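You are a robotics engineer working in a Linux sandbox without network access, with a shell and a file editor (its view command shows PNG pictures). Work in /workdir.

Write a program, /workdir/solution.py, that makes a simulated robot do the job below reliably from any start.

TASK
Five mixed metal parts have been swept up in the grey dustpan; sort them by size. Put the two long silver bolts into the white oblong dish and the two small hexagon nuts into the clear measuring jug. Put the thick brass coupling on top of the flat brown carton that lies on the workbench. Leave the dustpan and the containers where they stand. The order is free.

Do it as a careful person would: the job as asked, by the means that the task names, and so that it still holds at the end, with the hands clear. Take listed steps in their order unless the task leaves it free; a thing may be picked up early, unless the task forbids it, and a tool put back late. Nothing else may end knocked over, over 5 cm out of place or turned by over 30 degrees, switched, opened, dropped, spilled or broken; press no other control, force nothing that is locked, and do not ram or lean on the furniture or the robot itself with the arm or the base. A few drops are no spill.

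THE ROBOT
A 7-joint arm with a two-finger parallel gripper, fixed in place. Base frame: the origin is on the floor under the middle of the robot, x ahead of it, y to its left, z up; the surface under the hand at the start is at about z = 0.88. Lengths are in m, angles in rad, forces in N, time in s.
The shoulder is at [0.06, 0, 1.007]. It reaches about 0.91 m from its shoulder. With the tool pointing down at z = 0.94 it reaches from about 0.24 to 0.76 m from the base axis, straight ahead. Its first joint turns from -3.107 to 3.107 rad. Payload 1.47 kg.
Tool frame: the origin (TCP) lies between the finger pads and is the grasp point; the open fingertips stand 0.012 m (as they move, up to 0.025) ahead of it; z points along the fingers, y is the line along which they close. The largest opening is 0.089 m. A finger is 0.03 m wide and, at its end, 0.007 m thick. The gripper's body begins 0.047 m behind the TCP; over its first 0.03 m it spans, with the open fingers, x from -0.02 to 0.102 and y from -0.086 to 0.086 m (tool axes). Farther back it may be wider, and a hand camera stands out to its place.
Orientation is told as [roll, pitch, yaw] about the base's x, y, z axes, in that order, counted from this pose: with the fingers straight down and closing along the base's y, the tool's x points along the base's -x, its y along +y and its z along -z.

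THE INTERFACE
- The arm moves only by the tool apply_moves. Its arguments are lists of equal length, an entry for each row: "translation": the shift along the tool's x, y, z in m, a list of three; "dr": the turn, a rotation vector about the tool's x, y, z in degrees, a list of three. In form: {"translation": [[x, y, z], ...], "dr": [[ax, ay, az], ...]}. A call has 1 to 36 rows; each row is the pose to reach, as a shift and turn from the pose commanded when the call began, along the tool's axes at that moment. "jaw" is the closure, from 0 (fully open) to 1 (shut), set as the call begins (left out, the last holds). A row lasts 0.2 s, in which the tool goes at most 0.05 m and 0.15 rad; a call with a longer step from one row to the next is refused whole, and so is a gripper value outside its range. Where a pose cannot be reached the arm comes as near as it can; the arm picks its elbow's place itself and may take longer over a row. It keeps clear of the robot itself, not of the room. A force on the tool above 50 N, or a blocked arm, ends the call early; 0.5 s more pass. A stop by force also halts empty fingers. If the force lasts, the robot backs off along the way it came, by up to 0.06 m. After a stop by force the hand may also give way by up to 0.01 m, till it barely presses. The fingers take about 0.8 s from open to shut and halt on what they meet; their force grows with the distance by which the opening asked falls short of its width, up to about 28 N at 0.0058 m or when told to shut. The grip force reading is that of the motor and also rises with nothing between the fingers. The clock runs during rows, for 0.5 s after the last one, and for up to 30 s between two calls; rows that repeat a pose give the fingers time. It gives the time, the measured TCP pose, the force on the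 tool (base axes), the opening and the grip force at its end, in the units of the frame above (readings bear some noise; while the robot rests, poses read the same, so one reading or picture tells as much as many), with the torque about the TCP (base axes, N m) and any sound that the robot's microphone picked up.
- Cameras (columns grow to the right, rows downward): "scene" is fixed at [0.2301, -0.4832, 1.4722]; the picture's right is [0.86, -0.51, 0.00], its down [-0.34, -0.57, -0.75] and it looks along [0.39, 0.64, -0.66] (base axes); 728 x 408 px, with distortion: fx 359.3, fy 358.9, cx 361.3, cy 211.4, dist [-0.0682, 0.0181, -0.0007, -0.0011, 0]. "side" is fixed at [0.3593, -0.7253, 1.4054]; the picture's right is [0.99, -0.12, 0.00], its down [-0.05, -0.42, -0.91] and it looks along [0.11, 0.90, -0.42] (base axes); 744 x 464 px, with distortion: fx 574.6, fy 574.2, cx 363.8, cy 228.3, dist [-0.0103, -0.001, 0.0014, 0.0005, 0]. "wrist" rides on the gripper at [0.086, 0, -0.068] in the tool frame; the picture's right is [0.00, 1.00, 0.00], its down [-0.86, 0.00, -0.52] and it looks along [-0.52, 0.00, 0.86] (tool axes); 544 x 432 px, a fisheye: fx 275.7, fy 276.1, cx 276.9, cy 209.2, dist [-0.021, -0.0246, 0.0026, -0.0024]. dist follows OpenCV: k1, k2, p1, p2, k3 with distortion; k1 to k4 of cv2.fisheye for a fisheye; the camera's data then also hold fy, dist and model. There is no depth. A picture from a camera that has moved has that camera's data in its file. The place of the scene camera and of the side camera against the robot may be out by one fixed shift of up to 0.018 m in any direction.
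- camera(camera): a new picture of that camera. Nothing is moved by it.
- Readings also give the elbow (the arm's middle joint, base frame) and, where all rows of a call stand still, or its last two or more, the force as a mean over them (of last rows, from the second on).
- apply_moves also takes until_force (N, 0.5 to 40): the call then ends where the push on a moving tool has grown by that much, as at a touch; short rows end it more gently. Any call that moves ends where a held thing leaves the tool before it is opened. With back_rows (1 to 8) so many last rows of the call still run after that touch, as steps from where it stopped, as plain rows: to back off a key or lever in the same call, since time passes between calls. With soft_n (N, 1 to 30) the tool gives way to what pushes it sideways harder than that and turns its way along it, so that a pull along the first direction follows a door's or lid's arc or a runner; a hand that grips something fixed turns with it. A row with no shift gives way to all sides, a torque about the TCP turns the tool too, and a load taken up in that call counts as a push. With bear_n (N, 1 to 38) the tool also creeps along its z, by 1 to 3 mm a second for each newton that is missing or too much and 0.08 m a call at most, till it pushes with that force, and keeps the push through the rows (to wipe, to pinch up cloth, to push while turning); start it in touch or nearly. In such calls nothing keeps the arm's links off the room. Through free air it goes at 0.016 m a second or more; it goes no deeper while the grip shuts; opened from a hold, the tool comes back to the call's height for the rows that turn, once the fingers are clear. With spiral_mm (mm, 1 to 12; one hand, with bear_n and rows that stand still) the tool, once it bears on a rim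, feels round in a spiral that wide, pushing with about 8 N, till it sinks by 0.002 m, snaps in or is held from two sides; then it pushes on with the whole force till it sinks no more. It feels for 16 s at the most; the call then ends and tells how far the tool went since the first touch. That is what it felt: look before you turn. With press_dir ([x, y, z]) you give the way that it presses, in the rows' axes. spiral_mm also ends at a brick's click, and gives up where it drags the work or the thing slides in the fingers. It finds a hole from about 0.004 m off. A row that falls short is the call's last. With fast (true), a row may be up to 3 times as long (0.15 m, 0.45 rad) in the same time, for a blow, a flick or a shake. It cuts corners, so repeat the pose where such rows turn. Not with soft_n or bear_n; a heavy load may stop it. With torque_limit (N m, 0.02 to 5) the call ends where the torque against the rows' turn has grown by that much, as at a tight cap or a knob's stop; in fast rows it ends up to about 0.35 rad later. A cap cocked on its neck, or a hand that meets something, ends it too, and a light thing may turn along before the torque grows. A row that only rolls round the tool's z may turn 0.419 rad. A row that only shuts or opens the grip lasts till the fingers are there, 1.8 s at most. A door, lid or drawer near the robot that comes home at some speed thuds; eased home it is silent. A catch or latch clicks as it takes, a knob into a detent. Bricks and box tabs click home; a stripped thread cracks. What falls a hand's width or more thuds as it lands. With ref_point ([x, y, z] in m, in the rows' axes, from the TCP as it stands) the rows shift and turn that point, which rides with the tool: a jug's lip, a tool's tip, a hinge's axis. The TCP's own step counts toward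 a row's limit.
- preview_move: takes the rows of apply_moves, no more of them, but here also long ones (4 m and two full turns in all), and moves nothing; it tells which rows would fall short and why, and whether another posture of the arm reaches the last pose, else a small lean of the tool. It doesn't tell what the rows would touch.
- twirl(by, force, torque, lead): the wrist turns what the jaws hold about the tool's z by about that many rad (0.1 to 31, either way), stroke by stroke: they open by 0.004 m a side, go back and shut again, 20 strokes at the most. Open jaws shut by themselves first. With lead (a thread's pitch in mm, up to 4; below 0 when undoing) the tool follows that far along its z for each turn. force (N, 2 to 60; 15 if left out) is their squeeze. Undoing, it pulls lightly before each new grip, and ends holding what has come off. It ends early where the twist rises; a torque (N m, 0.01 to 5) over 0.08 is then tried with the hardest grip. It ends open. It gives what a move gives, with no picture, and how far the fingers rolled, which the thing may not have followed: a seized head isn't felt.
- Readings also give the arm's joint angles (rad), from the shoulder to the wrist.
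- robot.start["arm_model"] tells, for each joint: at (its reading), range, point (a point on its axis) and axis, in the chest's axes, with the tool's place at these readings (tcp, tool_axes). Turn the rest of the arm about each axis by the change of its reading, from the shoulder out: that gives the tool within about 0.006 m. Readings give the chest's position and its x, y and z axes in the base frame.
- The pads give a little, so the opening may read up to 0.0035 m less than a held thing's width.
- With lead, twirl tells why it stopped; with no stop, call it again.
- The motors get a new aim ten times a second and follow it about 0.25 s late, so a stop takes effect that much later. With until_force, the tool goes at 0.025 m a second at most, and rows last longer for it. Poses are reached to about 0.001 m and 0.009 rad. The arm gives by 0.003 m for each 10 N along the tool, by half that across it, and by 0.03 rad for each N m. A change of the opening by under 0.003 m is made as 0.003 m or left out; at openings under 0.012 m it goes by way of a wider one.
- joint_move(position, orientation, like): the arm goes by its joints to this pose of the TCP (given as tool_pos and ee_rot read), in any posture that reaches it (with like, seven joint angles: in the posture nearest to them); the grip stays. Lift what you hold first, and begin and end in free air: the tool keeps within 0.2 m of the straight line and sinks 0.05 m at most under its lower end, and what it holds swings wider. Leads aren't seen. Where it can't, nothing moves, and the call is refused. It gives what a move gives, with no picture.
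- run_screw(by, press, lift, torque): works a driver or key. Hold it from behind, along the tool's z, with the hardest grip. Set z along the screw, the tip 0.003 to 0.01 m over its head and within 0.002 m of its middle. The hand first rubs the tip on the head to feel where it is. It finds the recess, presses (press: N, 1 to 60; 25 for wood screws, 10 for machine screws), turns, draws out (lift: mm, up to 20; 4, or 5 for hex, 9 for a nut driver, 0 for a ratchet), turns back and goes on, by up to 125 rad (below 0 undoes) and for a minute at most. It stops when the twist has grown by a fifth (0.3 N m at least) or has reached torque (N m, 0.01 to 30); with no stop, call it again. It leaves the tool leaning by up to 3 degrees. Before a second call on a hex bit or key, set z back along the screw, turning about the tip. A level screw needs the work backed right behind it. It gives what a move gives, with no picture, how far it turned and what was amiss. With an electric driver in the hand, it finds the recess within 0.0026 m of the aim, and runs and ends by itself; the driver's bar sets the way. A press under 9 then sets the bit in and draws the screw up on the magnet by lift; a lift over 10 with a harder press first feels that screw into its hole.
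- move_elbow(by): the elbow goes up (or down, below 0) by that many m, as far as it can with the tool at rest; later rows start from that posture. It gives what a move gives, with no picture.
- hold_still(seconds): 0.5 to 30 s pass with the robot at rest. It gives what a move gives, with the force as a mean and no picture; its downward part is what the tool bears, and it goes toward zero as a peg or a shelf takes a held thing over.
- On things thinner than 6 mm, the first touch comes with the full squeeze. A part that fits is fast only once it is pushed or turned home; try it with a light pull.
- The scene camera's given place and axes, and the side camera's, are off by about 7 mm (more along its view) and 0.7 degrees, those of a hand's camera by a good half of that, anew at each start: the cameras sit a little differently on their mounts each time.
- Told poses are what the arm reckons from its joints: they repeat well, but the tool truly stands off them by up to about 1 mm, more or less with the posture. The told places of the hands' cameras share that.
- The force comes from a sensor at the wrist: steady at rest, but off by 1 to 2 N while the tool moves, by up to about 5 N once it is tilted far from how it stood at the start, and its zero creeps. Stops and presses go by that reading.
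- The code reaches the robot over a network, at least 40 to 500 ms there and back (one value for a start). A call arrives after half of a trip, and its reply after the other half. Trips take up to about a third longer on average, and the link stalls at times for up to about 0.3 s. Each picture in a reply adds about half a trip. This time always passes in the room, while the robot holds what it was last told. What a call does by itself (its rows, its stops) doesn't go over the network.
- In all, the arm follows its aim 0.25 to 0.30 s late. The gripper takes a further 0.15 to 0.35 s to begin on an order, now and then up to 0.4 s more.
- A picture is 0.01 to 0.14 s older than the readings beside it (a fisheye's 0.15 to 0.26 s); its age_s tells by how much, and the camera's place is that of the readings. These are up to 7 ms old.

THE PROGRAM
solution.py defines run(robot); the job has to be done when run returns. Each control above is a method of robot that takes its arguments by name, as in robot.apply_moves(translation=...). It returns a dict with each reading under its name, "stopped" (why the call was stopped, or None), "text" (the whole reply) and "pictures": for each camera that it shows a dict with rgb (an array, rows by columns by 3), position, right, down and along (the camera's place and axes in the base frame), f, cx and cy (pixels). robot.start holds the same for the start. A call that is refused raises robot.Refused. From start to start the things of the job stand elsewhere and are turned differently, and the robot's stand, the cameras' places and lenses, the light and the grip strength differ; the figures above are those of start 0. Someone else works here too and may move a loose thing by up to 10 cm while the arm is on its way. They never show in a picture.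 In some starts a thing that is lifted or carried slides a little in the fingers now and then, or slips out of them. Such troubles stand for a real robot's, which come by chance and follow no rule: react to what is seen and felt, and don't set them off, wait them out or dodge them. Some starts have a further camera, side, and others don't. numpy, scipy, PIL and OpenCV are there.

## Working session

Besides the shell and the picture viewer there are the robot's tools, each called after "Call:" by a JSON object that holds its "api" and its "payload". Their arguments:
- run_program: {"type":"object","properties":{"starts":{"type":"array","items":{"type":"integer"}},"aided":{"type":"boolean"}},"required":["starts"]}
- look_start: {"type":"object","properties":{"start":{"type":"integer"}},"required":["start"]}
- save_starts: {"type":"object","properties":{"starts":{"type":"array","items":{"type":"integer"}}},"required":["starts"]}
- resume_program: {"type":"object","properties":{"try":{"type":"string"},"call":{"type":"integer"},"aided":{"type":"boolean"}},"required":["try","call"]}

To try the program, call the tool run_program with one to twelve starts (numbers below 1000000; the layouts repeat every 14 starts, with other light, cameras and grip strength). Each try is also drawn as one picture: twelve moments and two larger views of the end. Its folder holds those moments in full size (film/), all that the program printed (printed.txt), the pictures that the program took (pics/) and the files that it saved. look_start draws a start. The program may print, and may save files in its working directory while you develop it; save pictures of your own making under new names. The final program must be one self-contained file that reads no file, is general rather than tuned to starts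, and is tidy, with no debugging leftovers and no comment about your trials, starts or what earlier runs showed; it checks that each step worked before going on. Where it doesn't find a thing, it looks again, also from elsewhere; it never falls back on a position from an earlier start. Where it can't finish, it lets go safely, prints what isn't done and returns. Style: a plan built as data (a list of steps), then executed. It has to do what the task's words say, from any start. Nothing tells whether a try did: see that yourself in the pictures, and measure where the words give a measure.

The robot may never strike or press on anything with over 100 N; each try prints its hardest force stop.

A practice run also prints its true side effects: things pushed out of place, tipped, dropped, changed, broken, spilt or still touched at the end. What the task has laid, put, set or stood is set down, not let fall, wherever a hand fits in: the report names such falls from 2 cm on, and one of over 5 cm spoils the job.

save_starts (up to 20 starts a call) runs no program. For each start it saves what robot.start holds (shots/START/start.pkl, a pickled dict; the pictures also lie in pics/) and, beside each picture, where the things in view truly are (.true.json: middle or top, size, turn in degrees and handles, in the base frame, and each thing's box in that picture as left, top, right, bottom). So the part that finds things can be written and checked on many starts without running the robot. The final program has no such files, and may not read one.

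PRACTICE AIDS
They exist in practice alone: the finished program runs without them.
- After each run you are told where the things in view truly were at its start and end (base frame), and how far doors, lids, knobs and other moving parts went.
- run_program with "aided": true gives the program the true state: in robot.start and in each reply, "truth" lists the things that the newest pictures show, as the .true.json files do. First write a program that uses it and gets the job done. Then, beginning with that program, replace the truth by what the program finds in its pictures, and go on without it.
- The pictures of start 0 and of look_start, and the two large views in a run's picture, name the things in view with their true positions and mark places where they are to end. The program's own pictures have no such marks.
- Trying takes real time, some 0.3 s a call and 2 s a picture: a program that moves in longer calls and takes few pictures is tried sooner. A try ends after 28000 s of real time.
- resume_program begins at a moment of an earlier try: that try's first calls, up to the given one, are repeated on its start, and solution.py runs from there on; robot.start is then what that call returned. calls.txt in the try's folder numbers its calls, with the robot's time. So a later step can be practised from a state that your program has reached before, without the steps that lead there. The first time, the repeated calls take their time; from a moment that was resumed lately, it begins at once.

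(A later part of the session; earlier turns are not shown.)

```bash
cd /workdir && sed -n 680,1000p dev/sol.py; cat dev/harness.py dev/mk.sh dev/ed.py
```

```text
    outline = np.concatenate([arm.load, corners(finger_boxes(arm.gap)[:2])])
    best, least = None, np.inf
    for spot, turn in product(np.unique(lattice([*-room, 0], [*room, 0], (9, 3, 1)), axis=0), np.arange(4) * PI / 2):
        point = placed(spot, where, floor_of(name))
        for lean in tilt + np.arange(0, 0.75, 0.06):
            axes = attitude(bearing(point) + PI if tilt else where.yaw + turn, lean * unit(bearing(point)))
            pose = standing_on(floor_of(name), point + [0, 0, 0.008] - axes @ arm.load.mean(0), axes, outline)
            cost = 3 * lean + 0.15 * abs(pose[SPIN] - arm.pose[SPIN]) + 2 * np.linalg.norm(spot)
            if cost > least:
                break
            hang = 0.0
            while (free := clearance(shifted(pose, up=hang), boxes, cloud)) < 0.005:
                hang += 0.004
            pose = shifted(pose, up=hang)
            cost += 60 * hang + 100 * max(0, 0.016 - free)
            if cost < least and reachable(pose) and reachable(drawn_back(pose, hover_height(name))):
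                best, least = (pose, hang), cost
    if best is None:
        raise Mishap(f'the {name} is out of reach')
    return best


# ---------------------------------------------------------------- the job

class Job:

    def __init__(self, robot):
        self.robot = robot
        self.arm = Arm(robot)
        self.scene = Scene()
        self.done = Counter()       # Step -> how often it has been completed
        self.trouble_spots = []     # where attempts went wrong, latest first
        self.searched = []          # places inspected since the hand last touched anything
        self.failed = []            # grasp poses that took nothing

    def remaining(self):
        return list((Counter(PLAN) - self.done).elements())

    def travel(self, goal, touch=None):
        """Back out of wherever the hand is and go to the goal, over all that is known to stand between."""
        boxes, cloud = self.arm.boxes(self.arm.gap), self.scene.obstacles(self.scene.parts)
        loaded = self.arm.load is not None
        step = 0.02 if loaded else 0.035

        def cramped(pose):
            return pose[Z] < CARRY_HEIGHT or clearance(pose, boxes, cloud) < 0.022

        start = self.arm.pose
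        while cramped(start):
            start = shifted(start, (0, 0, -0.01))
        path = np.array([start, *blend(start, goal, step)])
        if loaded:
            path[:-1, Z] = start[Z]
        for pose in path:
            while cramped(pose):
                pose[Z] += 0.01
        heights = np.minimum(np.maximum.accumulate(path[:, Z]), np.maximum.accumulate(path[::-1, Z])[::-1])
        index = np.arange(len(path))
        path[:, Z] = (heights - 0.7 * step * abs(index[:, None] - index)).max(1)
        if self.arm.move([start, *path, goal], 1.4 * step, touch):
            raise Mishap('the hand met something on its way')

    def snap(self):
        picture = self.robot.camera(camera='wrist')['pictures']['wrist']
        return View(picture, *self.arm.frame, self.arm.boxes(self.arm.gap), self.scene.mount)

    def look(self, xy, spin):
        self.travel(look_pose(xy, spin))
        self.arm.raise_elbow()
        return self.snap()

    def look_around(self, xy):
        spins = [PI / 2, PI, 3 * PI / 2]
        return [self.look(xy, spin) for spin in (spins if self.arm.pose[SPIN] < PI else spins[::-1])]

    def overview(self, toward):
        self.arm.swing_to(np.array([0.42, toward, 1.3, PI, 0.52, 0]))
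        return self.snap()

    def survey(self):
        """Find the containers and the parts, and calibrate the camera on the way."""
        scene = self.scene
        bearings = SURVEY_BEARINGS if self.arm.pose[BEARING] < SURVEY_BEARINGS.mean() else SURVEY_BEARINGS[::-1]
        scene.first_views = [self.overview(toward) for toward in bearings]
        if not self.locate('pan'):
            raise Mishap('the dustpan is not to be seen')
        views = self.look_around(scene.where['pan'].xy)
        scene.track('pan', views, 0.5)
        scene.calibrate(views)
        for name in dict.fromkeys(step.goal for step in PLAN):
            self.locate(name)
        scene.first_views += views
        scene.take_stock(views, scene.where['pan'].xy, 0.17)
        self.searched = [scene.where['pan'].xy]

    def locate(self, name):
        """Find a container in the first views, or else in views from further places."""
        views = list(self.scene.first_views)
        if self.scene.locate(name, views, 0.58):
            return True
        for toward in SPARE_BEARINGS:
            views.append(self.overview(toward))
            if self.scene.locate(name, views[-1:], 0.58):
                return True
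        return self.scene.locate(name, views, 0.52)

    def inspect(self, xy):
        self.scene.take_stock(self.look_around(xy), xy, 0.17)
        self.searched.append(xy)

    def strays(self, step):
        return [part for part in self.scene.parts if part.posture.kind == step.part and not fulfils(part, step) and part.holder != 'jug']

    def arrived(self, step):
        return sum(fulfils(part, step) for part in self.scene.parts)

    def search_places(self):
        """Where a missing part may lie, the likeliest first."""
        centres = self.trouble_spots[:3] + [self.scene.where['pan'].xy]
        yield from centres
        for radius, count in (0.17, 6), (0.32, 10):
            for centre, angle in product(centres, np.arange(count) * 2 * PI / count):
                xy = centre + radius * unit(angle + bearing(centre))
                yield SHOULDER[:2] + np.clip(distance(xy, SHOULDER[:2]), 0.28, 0.52) * unit(np.clip(bearing(xy), -1.2, 1.9))
            yield from (where.xy for where in self.scene.where.values())

    def find(self, step):
        """A part for the step; None if one more than expected already lies in its place."""
        def failures(part):
            return sum(distance(frame(pose)[0][:2], part.xy) < 0.015 for pose in self.failed)

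        places = (xy for xy in self.search_places() if all(distance(xy, other) > 0.08 for other in self.searched))
        while True:
            parts = [part for part in self.strays(step) if failures(part) < (2 if part.posture is NUT_ON_EDGE else 6)]
            if parts:
                return min(parts, key=lambda part: (failures(part), part.posture is NUT_ON_EDGE, -part.score))
            if self.arrived(step) > self.done[step]:
                return None
            xy = next(places, None)
            if xy is None:
                raise Missing(f'no {step.part} is to be found')
            self.inspect(xy)

    def aim(self, part):
        """Hover over the part, see that it is still there and settle the grasp."""
        others = [other for other in self.scene.parts if other is not part]
        grasp = plan_grasp(part, self.scene, others, self.failed)
        self.arm.set_gap(grasp.gap)
        self.travel(shifted(grasp.pose, (0, 0, -0.1)), 10 if part.holder is None and grasp.pose[RADIUS] > 0.55 else None)
        seen = self.scene.sightings(self.snap(), part.xy, 0.06)
        again = twin(part, seen, 0.012)
        if again is None and not self.searched:
            raise Mishap(f'the {part.posture.kind} is no longer where it was')
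        others += [other for other in seen if other.posture is not NUT_ON_EDGE and distance(other.xy, part.xy) > 0.012]
        part = again or part
        return part, plan_grasp(part, self.scene, others, self.failed)

    def pick(self, known):
        arm, kind = self.arm, known.posture.kind
        part, grasp = self.aim(known)
        arm.set_gap(grasp.gap)
        self.travel(shifted(grasp.pose, (0, 0, -0.1)))
        self.searched = []
        self.failed.append(grasp.pose)
        if arm.move([shifted(grasp.pose, (0, 0, -0.025))], 0.005, touch=5) or arm.move([grasp.pose], 0.003, touch=3):
            if arm.pose[Z] > grasp.pose[Z] + 0.003:
                raise Mishap(f'the fingers met something beside the {kind}')
            arm.move([shifted(arm.pose, up=0.0005 + tip_lead(grasp.width) - tip_lead(grasp.gap))])
        arm.set_gap(0)
        if not HELD_GAPS[kind][0] < arm.gap < min(HELD_GAPS[kind][1], grasp.width + 0.01):
            arm.set_gap(grasp.gap)
            raise Mishap(f'the fingers did not close on the {kind}')
        self.failed.pop()
        self.scene.parts = [other for other in self.scene.parts if other is not known]
        point, axes = arm.frame
        arm.load = (body_of(part) - point) @ axes
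        arm.load[:, 1] -= arm.load[:, 1].mean()

    def lower(self, pose, hang):
        """Go down by feel; True once the part rests, or the hand is as deep as it fits."""
        arm = self.arm
        if arm.move([shifted(pose, up=0.03)], 0.005, touch=4):
            return False
        if hang > 0.03:
            return not arm.move([pose], 0.003, touch=2.5)
        for _ in range(2):
            if not arm.move([shifted(pose, up=-hang - 0.012)], 0.0015, touch=2.5):
                return False
            arm.move([shifted(arm.pose, up=0.002)])
            if arm.pose[Z] < pose[Z] + 0.01:
                break
        return True

    def set_down(self, name, tilt=0.0):
        arm, scene = self.arm, self.scene

        def hover():
            release = plan_release(name, scene.where[name], arm, scene.obstacles(scene.parts), tilt)
            self.travel(drawn_back(release[0], hover_height(name)))
            return release

        for _ in range(4):
            hover()
            before = scene.where[name].xy
            if not scene.track(name, [self.snap()], 0.48):
                scene.track(name, self.look_around(before), 0.52)
            elif distance(before, scene.where[name].xy) < 0.02 and self.lower(*hover()):
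                arm.load = None
                arm.set_gap(arm.gap + RELEASE)
                return
        raise Mishap(f'the hand does not get down to the {name}')

    def confirm(self, step):
        """See that the part lies where it was let go, or at least nowhere around it."""
        scene, spin, xy = self.scene, self.arm.pose[SPIN], self.arm.frame[0][:2]
        view = self.look(xy + 0.05 * unit(spin + bearing(xy)), spin)
        seen = [part for part in scene.sightings(view, xy, 0.15) if fulfils(part, step)]
        if len(seen) > self.done[step]:
            scene.parts = [part for part in scene.parts if not fulfils(part, step)] + seen[:self.done[step] + 1]
            return
        self.inspect(xy)
        to_come = PLAN.count(step) - self.done[step] - 1
        if self.arrived(step) <= self.done[step] and len(self.strays(step)) > to_come:
            raise Mishap(f'the {step.part} did not stay in place')

    def recover(self):
        """After a mishap: put back what is still held, then see how things lie."""
        try:
            if self.arm.load is not None:
                self.set_down('pan')
        except Mishap as mishap:
            print(mishap)
        xy = self.arm.frame[0][:2]
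        self.trouble_spots.insert(0, xy)
        self.searched = []
        self.inspect(xy)

    def execute(self, step):
        if step.goal not in self.scene.where:
            print(f'the {step.goal} is not to be seen')
            return
        for _ in range(ATTEMPTS):
            try:
                part = self.find(step)
                if part is not None:
                    self.pick(part)
                    self.set_down(step.goal, part.posture.tilt)
                    self.confirm(step)
                self.done[step] += 1
                return
            except Missing as lack:
                print(lack)
                return
            except Mishap as mishap:
                print(f'{step.part}: {mishap}')
                self.recover()

    def check_pan(self):
        """A part that still lies in the pan reopens its step."""
        self.searched = []
        self.inspect(self.scene.where['pan'].xy)
        for step in set(PLAN):
            left = sum(part.holder == 'pan' and part.posture is not NUT_ON_EDGE for part in self.strays(step))
            self.done[step] = max(0, min(self.done[step], PLAN.count(step) - left))

    def stand_clear(self):
        """Let go of anything still held, low over what is below, and raise the hand."""
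        arm = self.arm
        if arm.load is not None:
            arm.move([np.r_[arm.pose[:Z], BENCH + 0.02, arm.pose[SPIN:]]], 0.003, touch=3)
            arm.load = None
            arm.set_gap(arm.gap + RELEASE)
        self.travel(np.array([0.4, arm.pose[BEARING], 1.2, PI, 0.2, 0]))


def run(robot):
    job = Job(robot)
    try:
        job.survey()
        for _ in range(ROUNDS):
            for step in job.remaining():
                job.execute(step)
            job.check_pan()
            if not job.remaining():
                break
    except Mishap as mishap:
        print(mishap)
    try:
        job.stand_clear()
    except Mishap as mishap:
        print(mishap)
    for step in job.remaining():
        print(f'NOT DONE: {step.part} to the {step.goal}')
    if not job.remaining():
        print('all five parts are sorted')


# ================= DEV HARNESS
import pickle, time as _time, builtins, traceback, sys as _sys
_run = run
_LOG = open('log.txt', 'w')
def _p(*a): builtins.print(*a, file=_LOG, flush=True)
def print(*a):
    _p('PRINT', *a)
    if 'slipped' not in str(a[0]) and 'all five' not in str(a[0]): builtins.print(*a)
SLIPS = 0       # chance of an artificial slip per pick
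class Proxy:
    def __init__(s, robot):
        s.r = robot; s.Refused = robot.Refused; s.log = []; s.n = 0; s.J = []; s.T = {}
        s.truth = robot.start.get('truth'); s.start = {k: v for k, v in robot.start.items() if k != 'truth'}; s.last = s.start
        s.rng = np.random.default_rng(int(abs(robot.start['tool_pos'][0]) * 1e4) + SEED); s.doom = None; s.slips = 0
    def who(s):
        f = _sys._getframe(2); names = []
        while f:
            if f.f_code.co_name in Job.__dict__: names.append(f.f_code.co_name)
            f = f.f_back
        return '<'.join(names[:3])
    def call(s, name, **k):
        s.n += 1
        r = getattr(s.r, name)(**k); tr = r.get('truth'); r = {a: b for a, b in r.items() if a != 'truth'}
        if name == 'camera':
            pic = dict(r['pictures'][k['camera']]); pic['rgb'] = cv2.imencode('.png', pic['rgb'])[1]
            s.log.append(dict(tag=s.who(), pic=pic, truth=tr, pos=s.last['tool_pos'], rot=s.last['ee_rot'], gap=s.last['finger_gap'], n=s.n))
            if tr is not None: s.truth = tr; s.T.update({t['name']: t for t in tr})
            _p(s.n, 'PIC', len(s.log) - 1, s.who())
        else:
            s.last = r; s.J.append([*r['joint angles'], *r['elbow'], s.n])
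            _p(s.n, name[:5], s.who(), len(k.get('translation', [])), {a: round(b, 2) for a, b in k.items() if a in ('jaw', 'until_force')}, r['tool_pos'], np.round(pose_of(np.array(r['tool_pos']), Rotation.from_euler('xyz', r['ee_rot']).as_matrix() @ DOWN)[3:], 2), (r['stopped'] or '')[:60], r['contact_force'], r['finger_gap'], r['time'], 'J', r['joint angles'], 'EL', r['elbow'])
        return r
    def apply_moves(s, **k):
        if k.get('jaw') == 1 and s.slips < CAP and s.rng.random() < SLIPS: s.doom = int(s.rng.integers(2, 12))
        elif 'jaw' in k: s.doom = None
        elif s.doom is not None and 'until_force' not in k:
            if len(k['translation']) > s.doom:
                r = s.call('apply_moves', translation=k['translation'][:s.doom], dr=k['dr'][:s.doom]); gap = r['finger_gap']
                s.n_at = s.doom; s.doom = None; s.slips += 1
                if r['stopped']: return r
                n = s.n_at; T_ = np.array(k['translation']); go = Rotation.from_rotvec(k['dr'][n - 1], degrees=True).inv().apply(T_[n:n + 3] - T_[n - 1])
                s.call('apply_moves', translation=go.tolist(), dr=[[0, 0, 0]] * len(go), jaw=max(0, 1 - (gap + s.rng.choice([.004, .012])) / OPEN))
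                s.call('apply_moves', translation=[[0, 0, 0]], dr=[[0, 0, 0]], jaw=max(0, 1 - (gap + .02) / OPEN))
                r = s.call('apply_moves', translation=[[0, 0, 0]], dr=[[0, 0, 0]], jaw=1); r['stopped'] = 'the held thing left the tool'; _p('FAKE SLIP')
                return r
            s.doom = max(1, s.doom - len(k['translation']))
        return s.call('apply_moves', **k)
    def __getattr__(s, name): return lambda **k: s.call(name, **k)
SEED = 0
CAP = 3
if CAP > 3: ATTEMPTS = 12
def _show(p, px):
    t = [t for t in (px.truth or []) if t['name'].split()[-1] == p.posture.kind.split()[-1]]
    e = min((distance(q['centre'][:2], p.xy) for q in t), default=0)
    return f"{p.posture.kind}{'E' * (p.posture is NUT_ON_EDGE)}@{p.holder}{np.round(p.xy, 3)} y{p.yaw:.2f} s{p.score:.2f} e{e * 1000:.0f}"
def run(robot):
    px = Proxy(robot); G = globals(); S = {}
    def wrap(owner, name, after):
        f = G[name] if owner is None else getattr(owner, name)
        def g(*a, **k):
            t = _time.process_time(); r = f(*a, **k); after(a, r, _time.process_time() - t); return r
        G.__setitem__(name, g) if owner is None else setattr(owner, name, g)
    def stock(a, r, t): S['mount'] = a[0].mount; _p('STOCK', f'{t:.1f}s', '; '.join(_show(p, px) for p in a[0].parts))
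    wrap(Scene, 'take_stock', stock)
    wrap(Scene, 'sightings', lambda a, r, t: _p('  seen', '; '.join(_show(p, px) for p in r)))
    wrap(Scene, 'adopt', lambda a, r, t: _p('  adopt', a[1], r, [(np.round(f.xy, 3).tolist(), round(float(f.yaw), 2), round(float(f.score), 2)) for f in a[2]]))
    wrap(Scene, 'calibrate', lambda a, r, t: _p('CAL', np.round(a[0].mount, 4)))
    wrap(None, 'plan_grasp', lambda a, r, t: _p('GRASP', f'{t:.1f}s', _show(a[0], px), np.round(frame(r.pose)[0], 4), np.round(r.pose[3:], 2), round(r.gap, 3)))
    wrap(None, 'plan_release', lambda a, r, t: _p('RELEASE', f'{t:.1f}s', a[0], np.round(frame(r[0])[0], 4), np.round(r[0][3:], 2), round(r[1], 3)))
    try: _run(px)
    except Exception: print(traceback.format_exc())
    if px.truth is not None:
        A = {}
        for b in (-.7, .2, 1.1):
            p, a = frame(np.array([.42, b, 1.3, PI, .52, 0]))
            robot.joint_move(position=p.tolist(), orientation=Rotation.from_matrix(a @ DOWN).as_euler('xyz').tolist(), like=[b, -.4, 0, 1.7, 0, 1.4, 0])
            A.update({(t['name'], tuple(np.round(t['centre'], 2))): t for t in robot.camera(camera='wrist')['truth']})
        A = list(A.values()); ok = 0
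        for k, g, half in ('bolt', 'soaking dish', (.15, .055)), ('nut', 'measuring jug', None), ('brass coupling', 'water panel carton', (.166, .125)):
            c = [t for t in A if t['name'] == g][0]; w = Find(np.array(c['centre'][:2]), np.radians(c['yaw']), 1)
            for t in A:
                if t['name'] == k:
                    good = distance(t['centre'][:2], w.xy - .015 * unit(w.yaw)) < .046 if half is None else outside(np.array(t['centre'][:2]), w, half) == 0
                    ok += bool(good)
                    if not good: print('WRONG', k, t['centre'])
        print('JUDGE', 'ok' if ok == 5 else f'FAIL {ok}')
    builtins.print('calls', px.n, 'pics', len(px.log), 'time', px.last['time'], 'fake', px.slips)
    pickle.dump((px.log, px.T), open('log.pkl', 'wb')); S['J'] = np.array(px.J); pickle.dump(S, open('S.pkl', 'wb'))
#!/bin/bash
# mk.sh [slip chance] [seed]
cd /workdir/dev; cat sol.py harness.py | sed "s/^SLIPS = 0 /SLIPS = ${1:-0} /; s/^SEED = 0/SEED = ${2:-0}/; s/^CAP = 3/CAP = ${3:-3}/" > ../solution.py; python -c "import ast;ast.parse(open('../solution.py').read())"
def edit(*pairs,f='/workdir/dev/sol.py'):
    s=open(f).read()
    for a,b in zip(pairs[::2],pairs[1::2]):
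        assert s.count(a)==1,(s.count(a),a)
        s=s.replace(a,b)
    open(f,'w').write(s)
```

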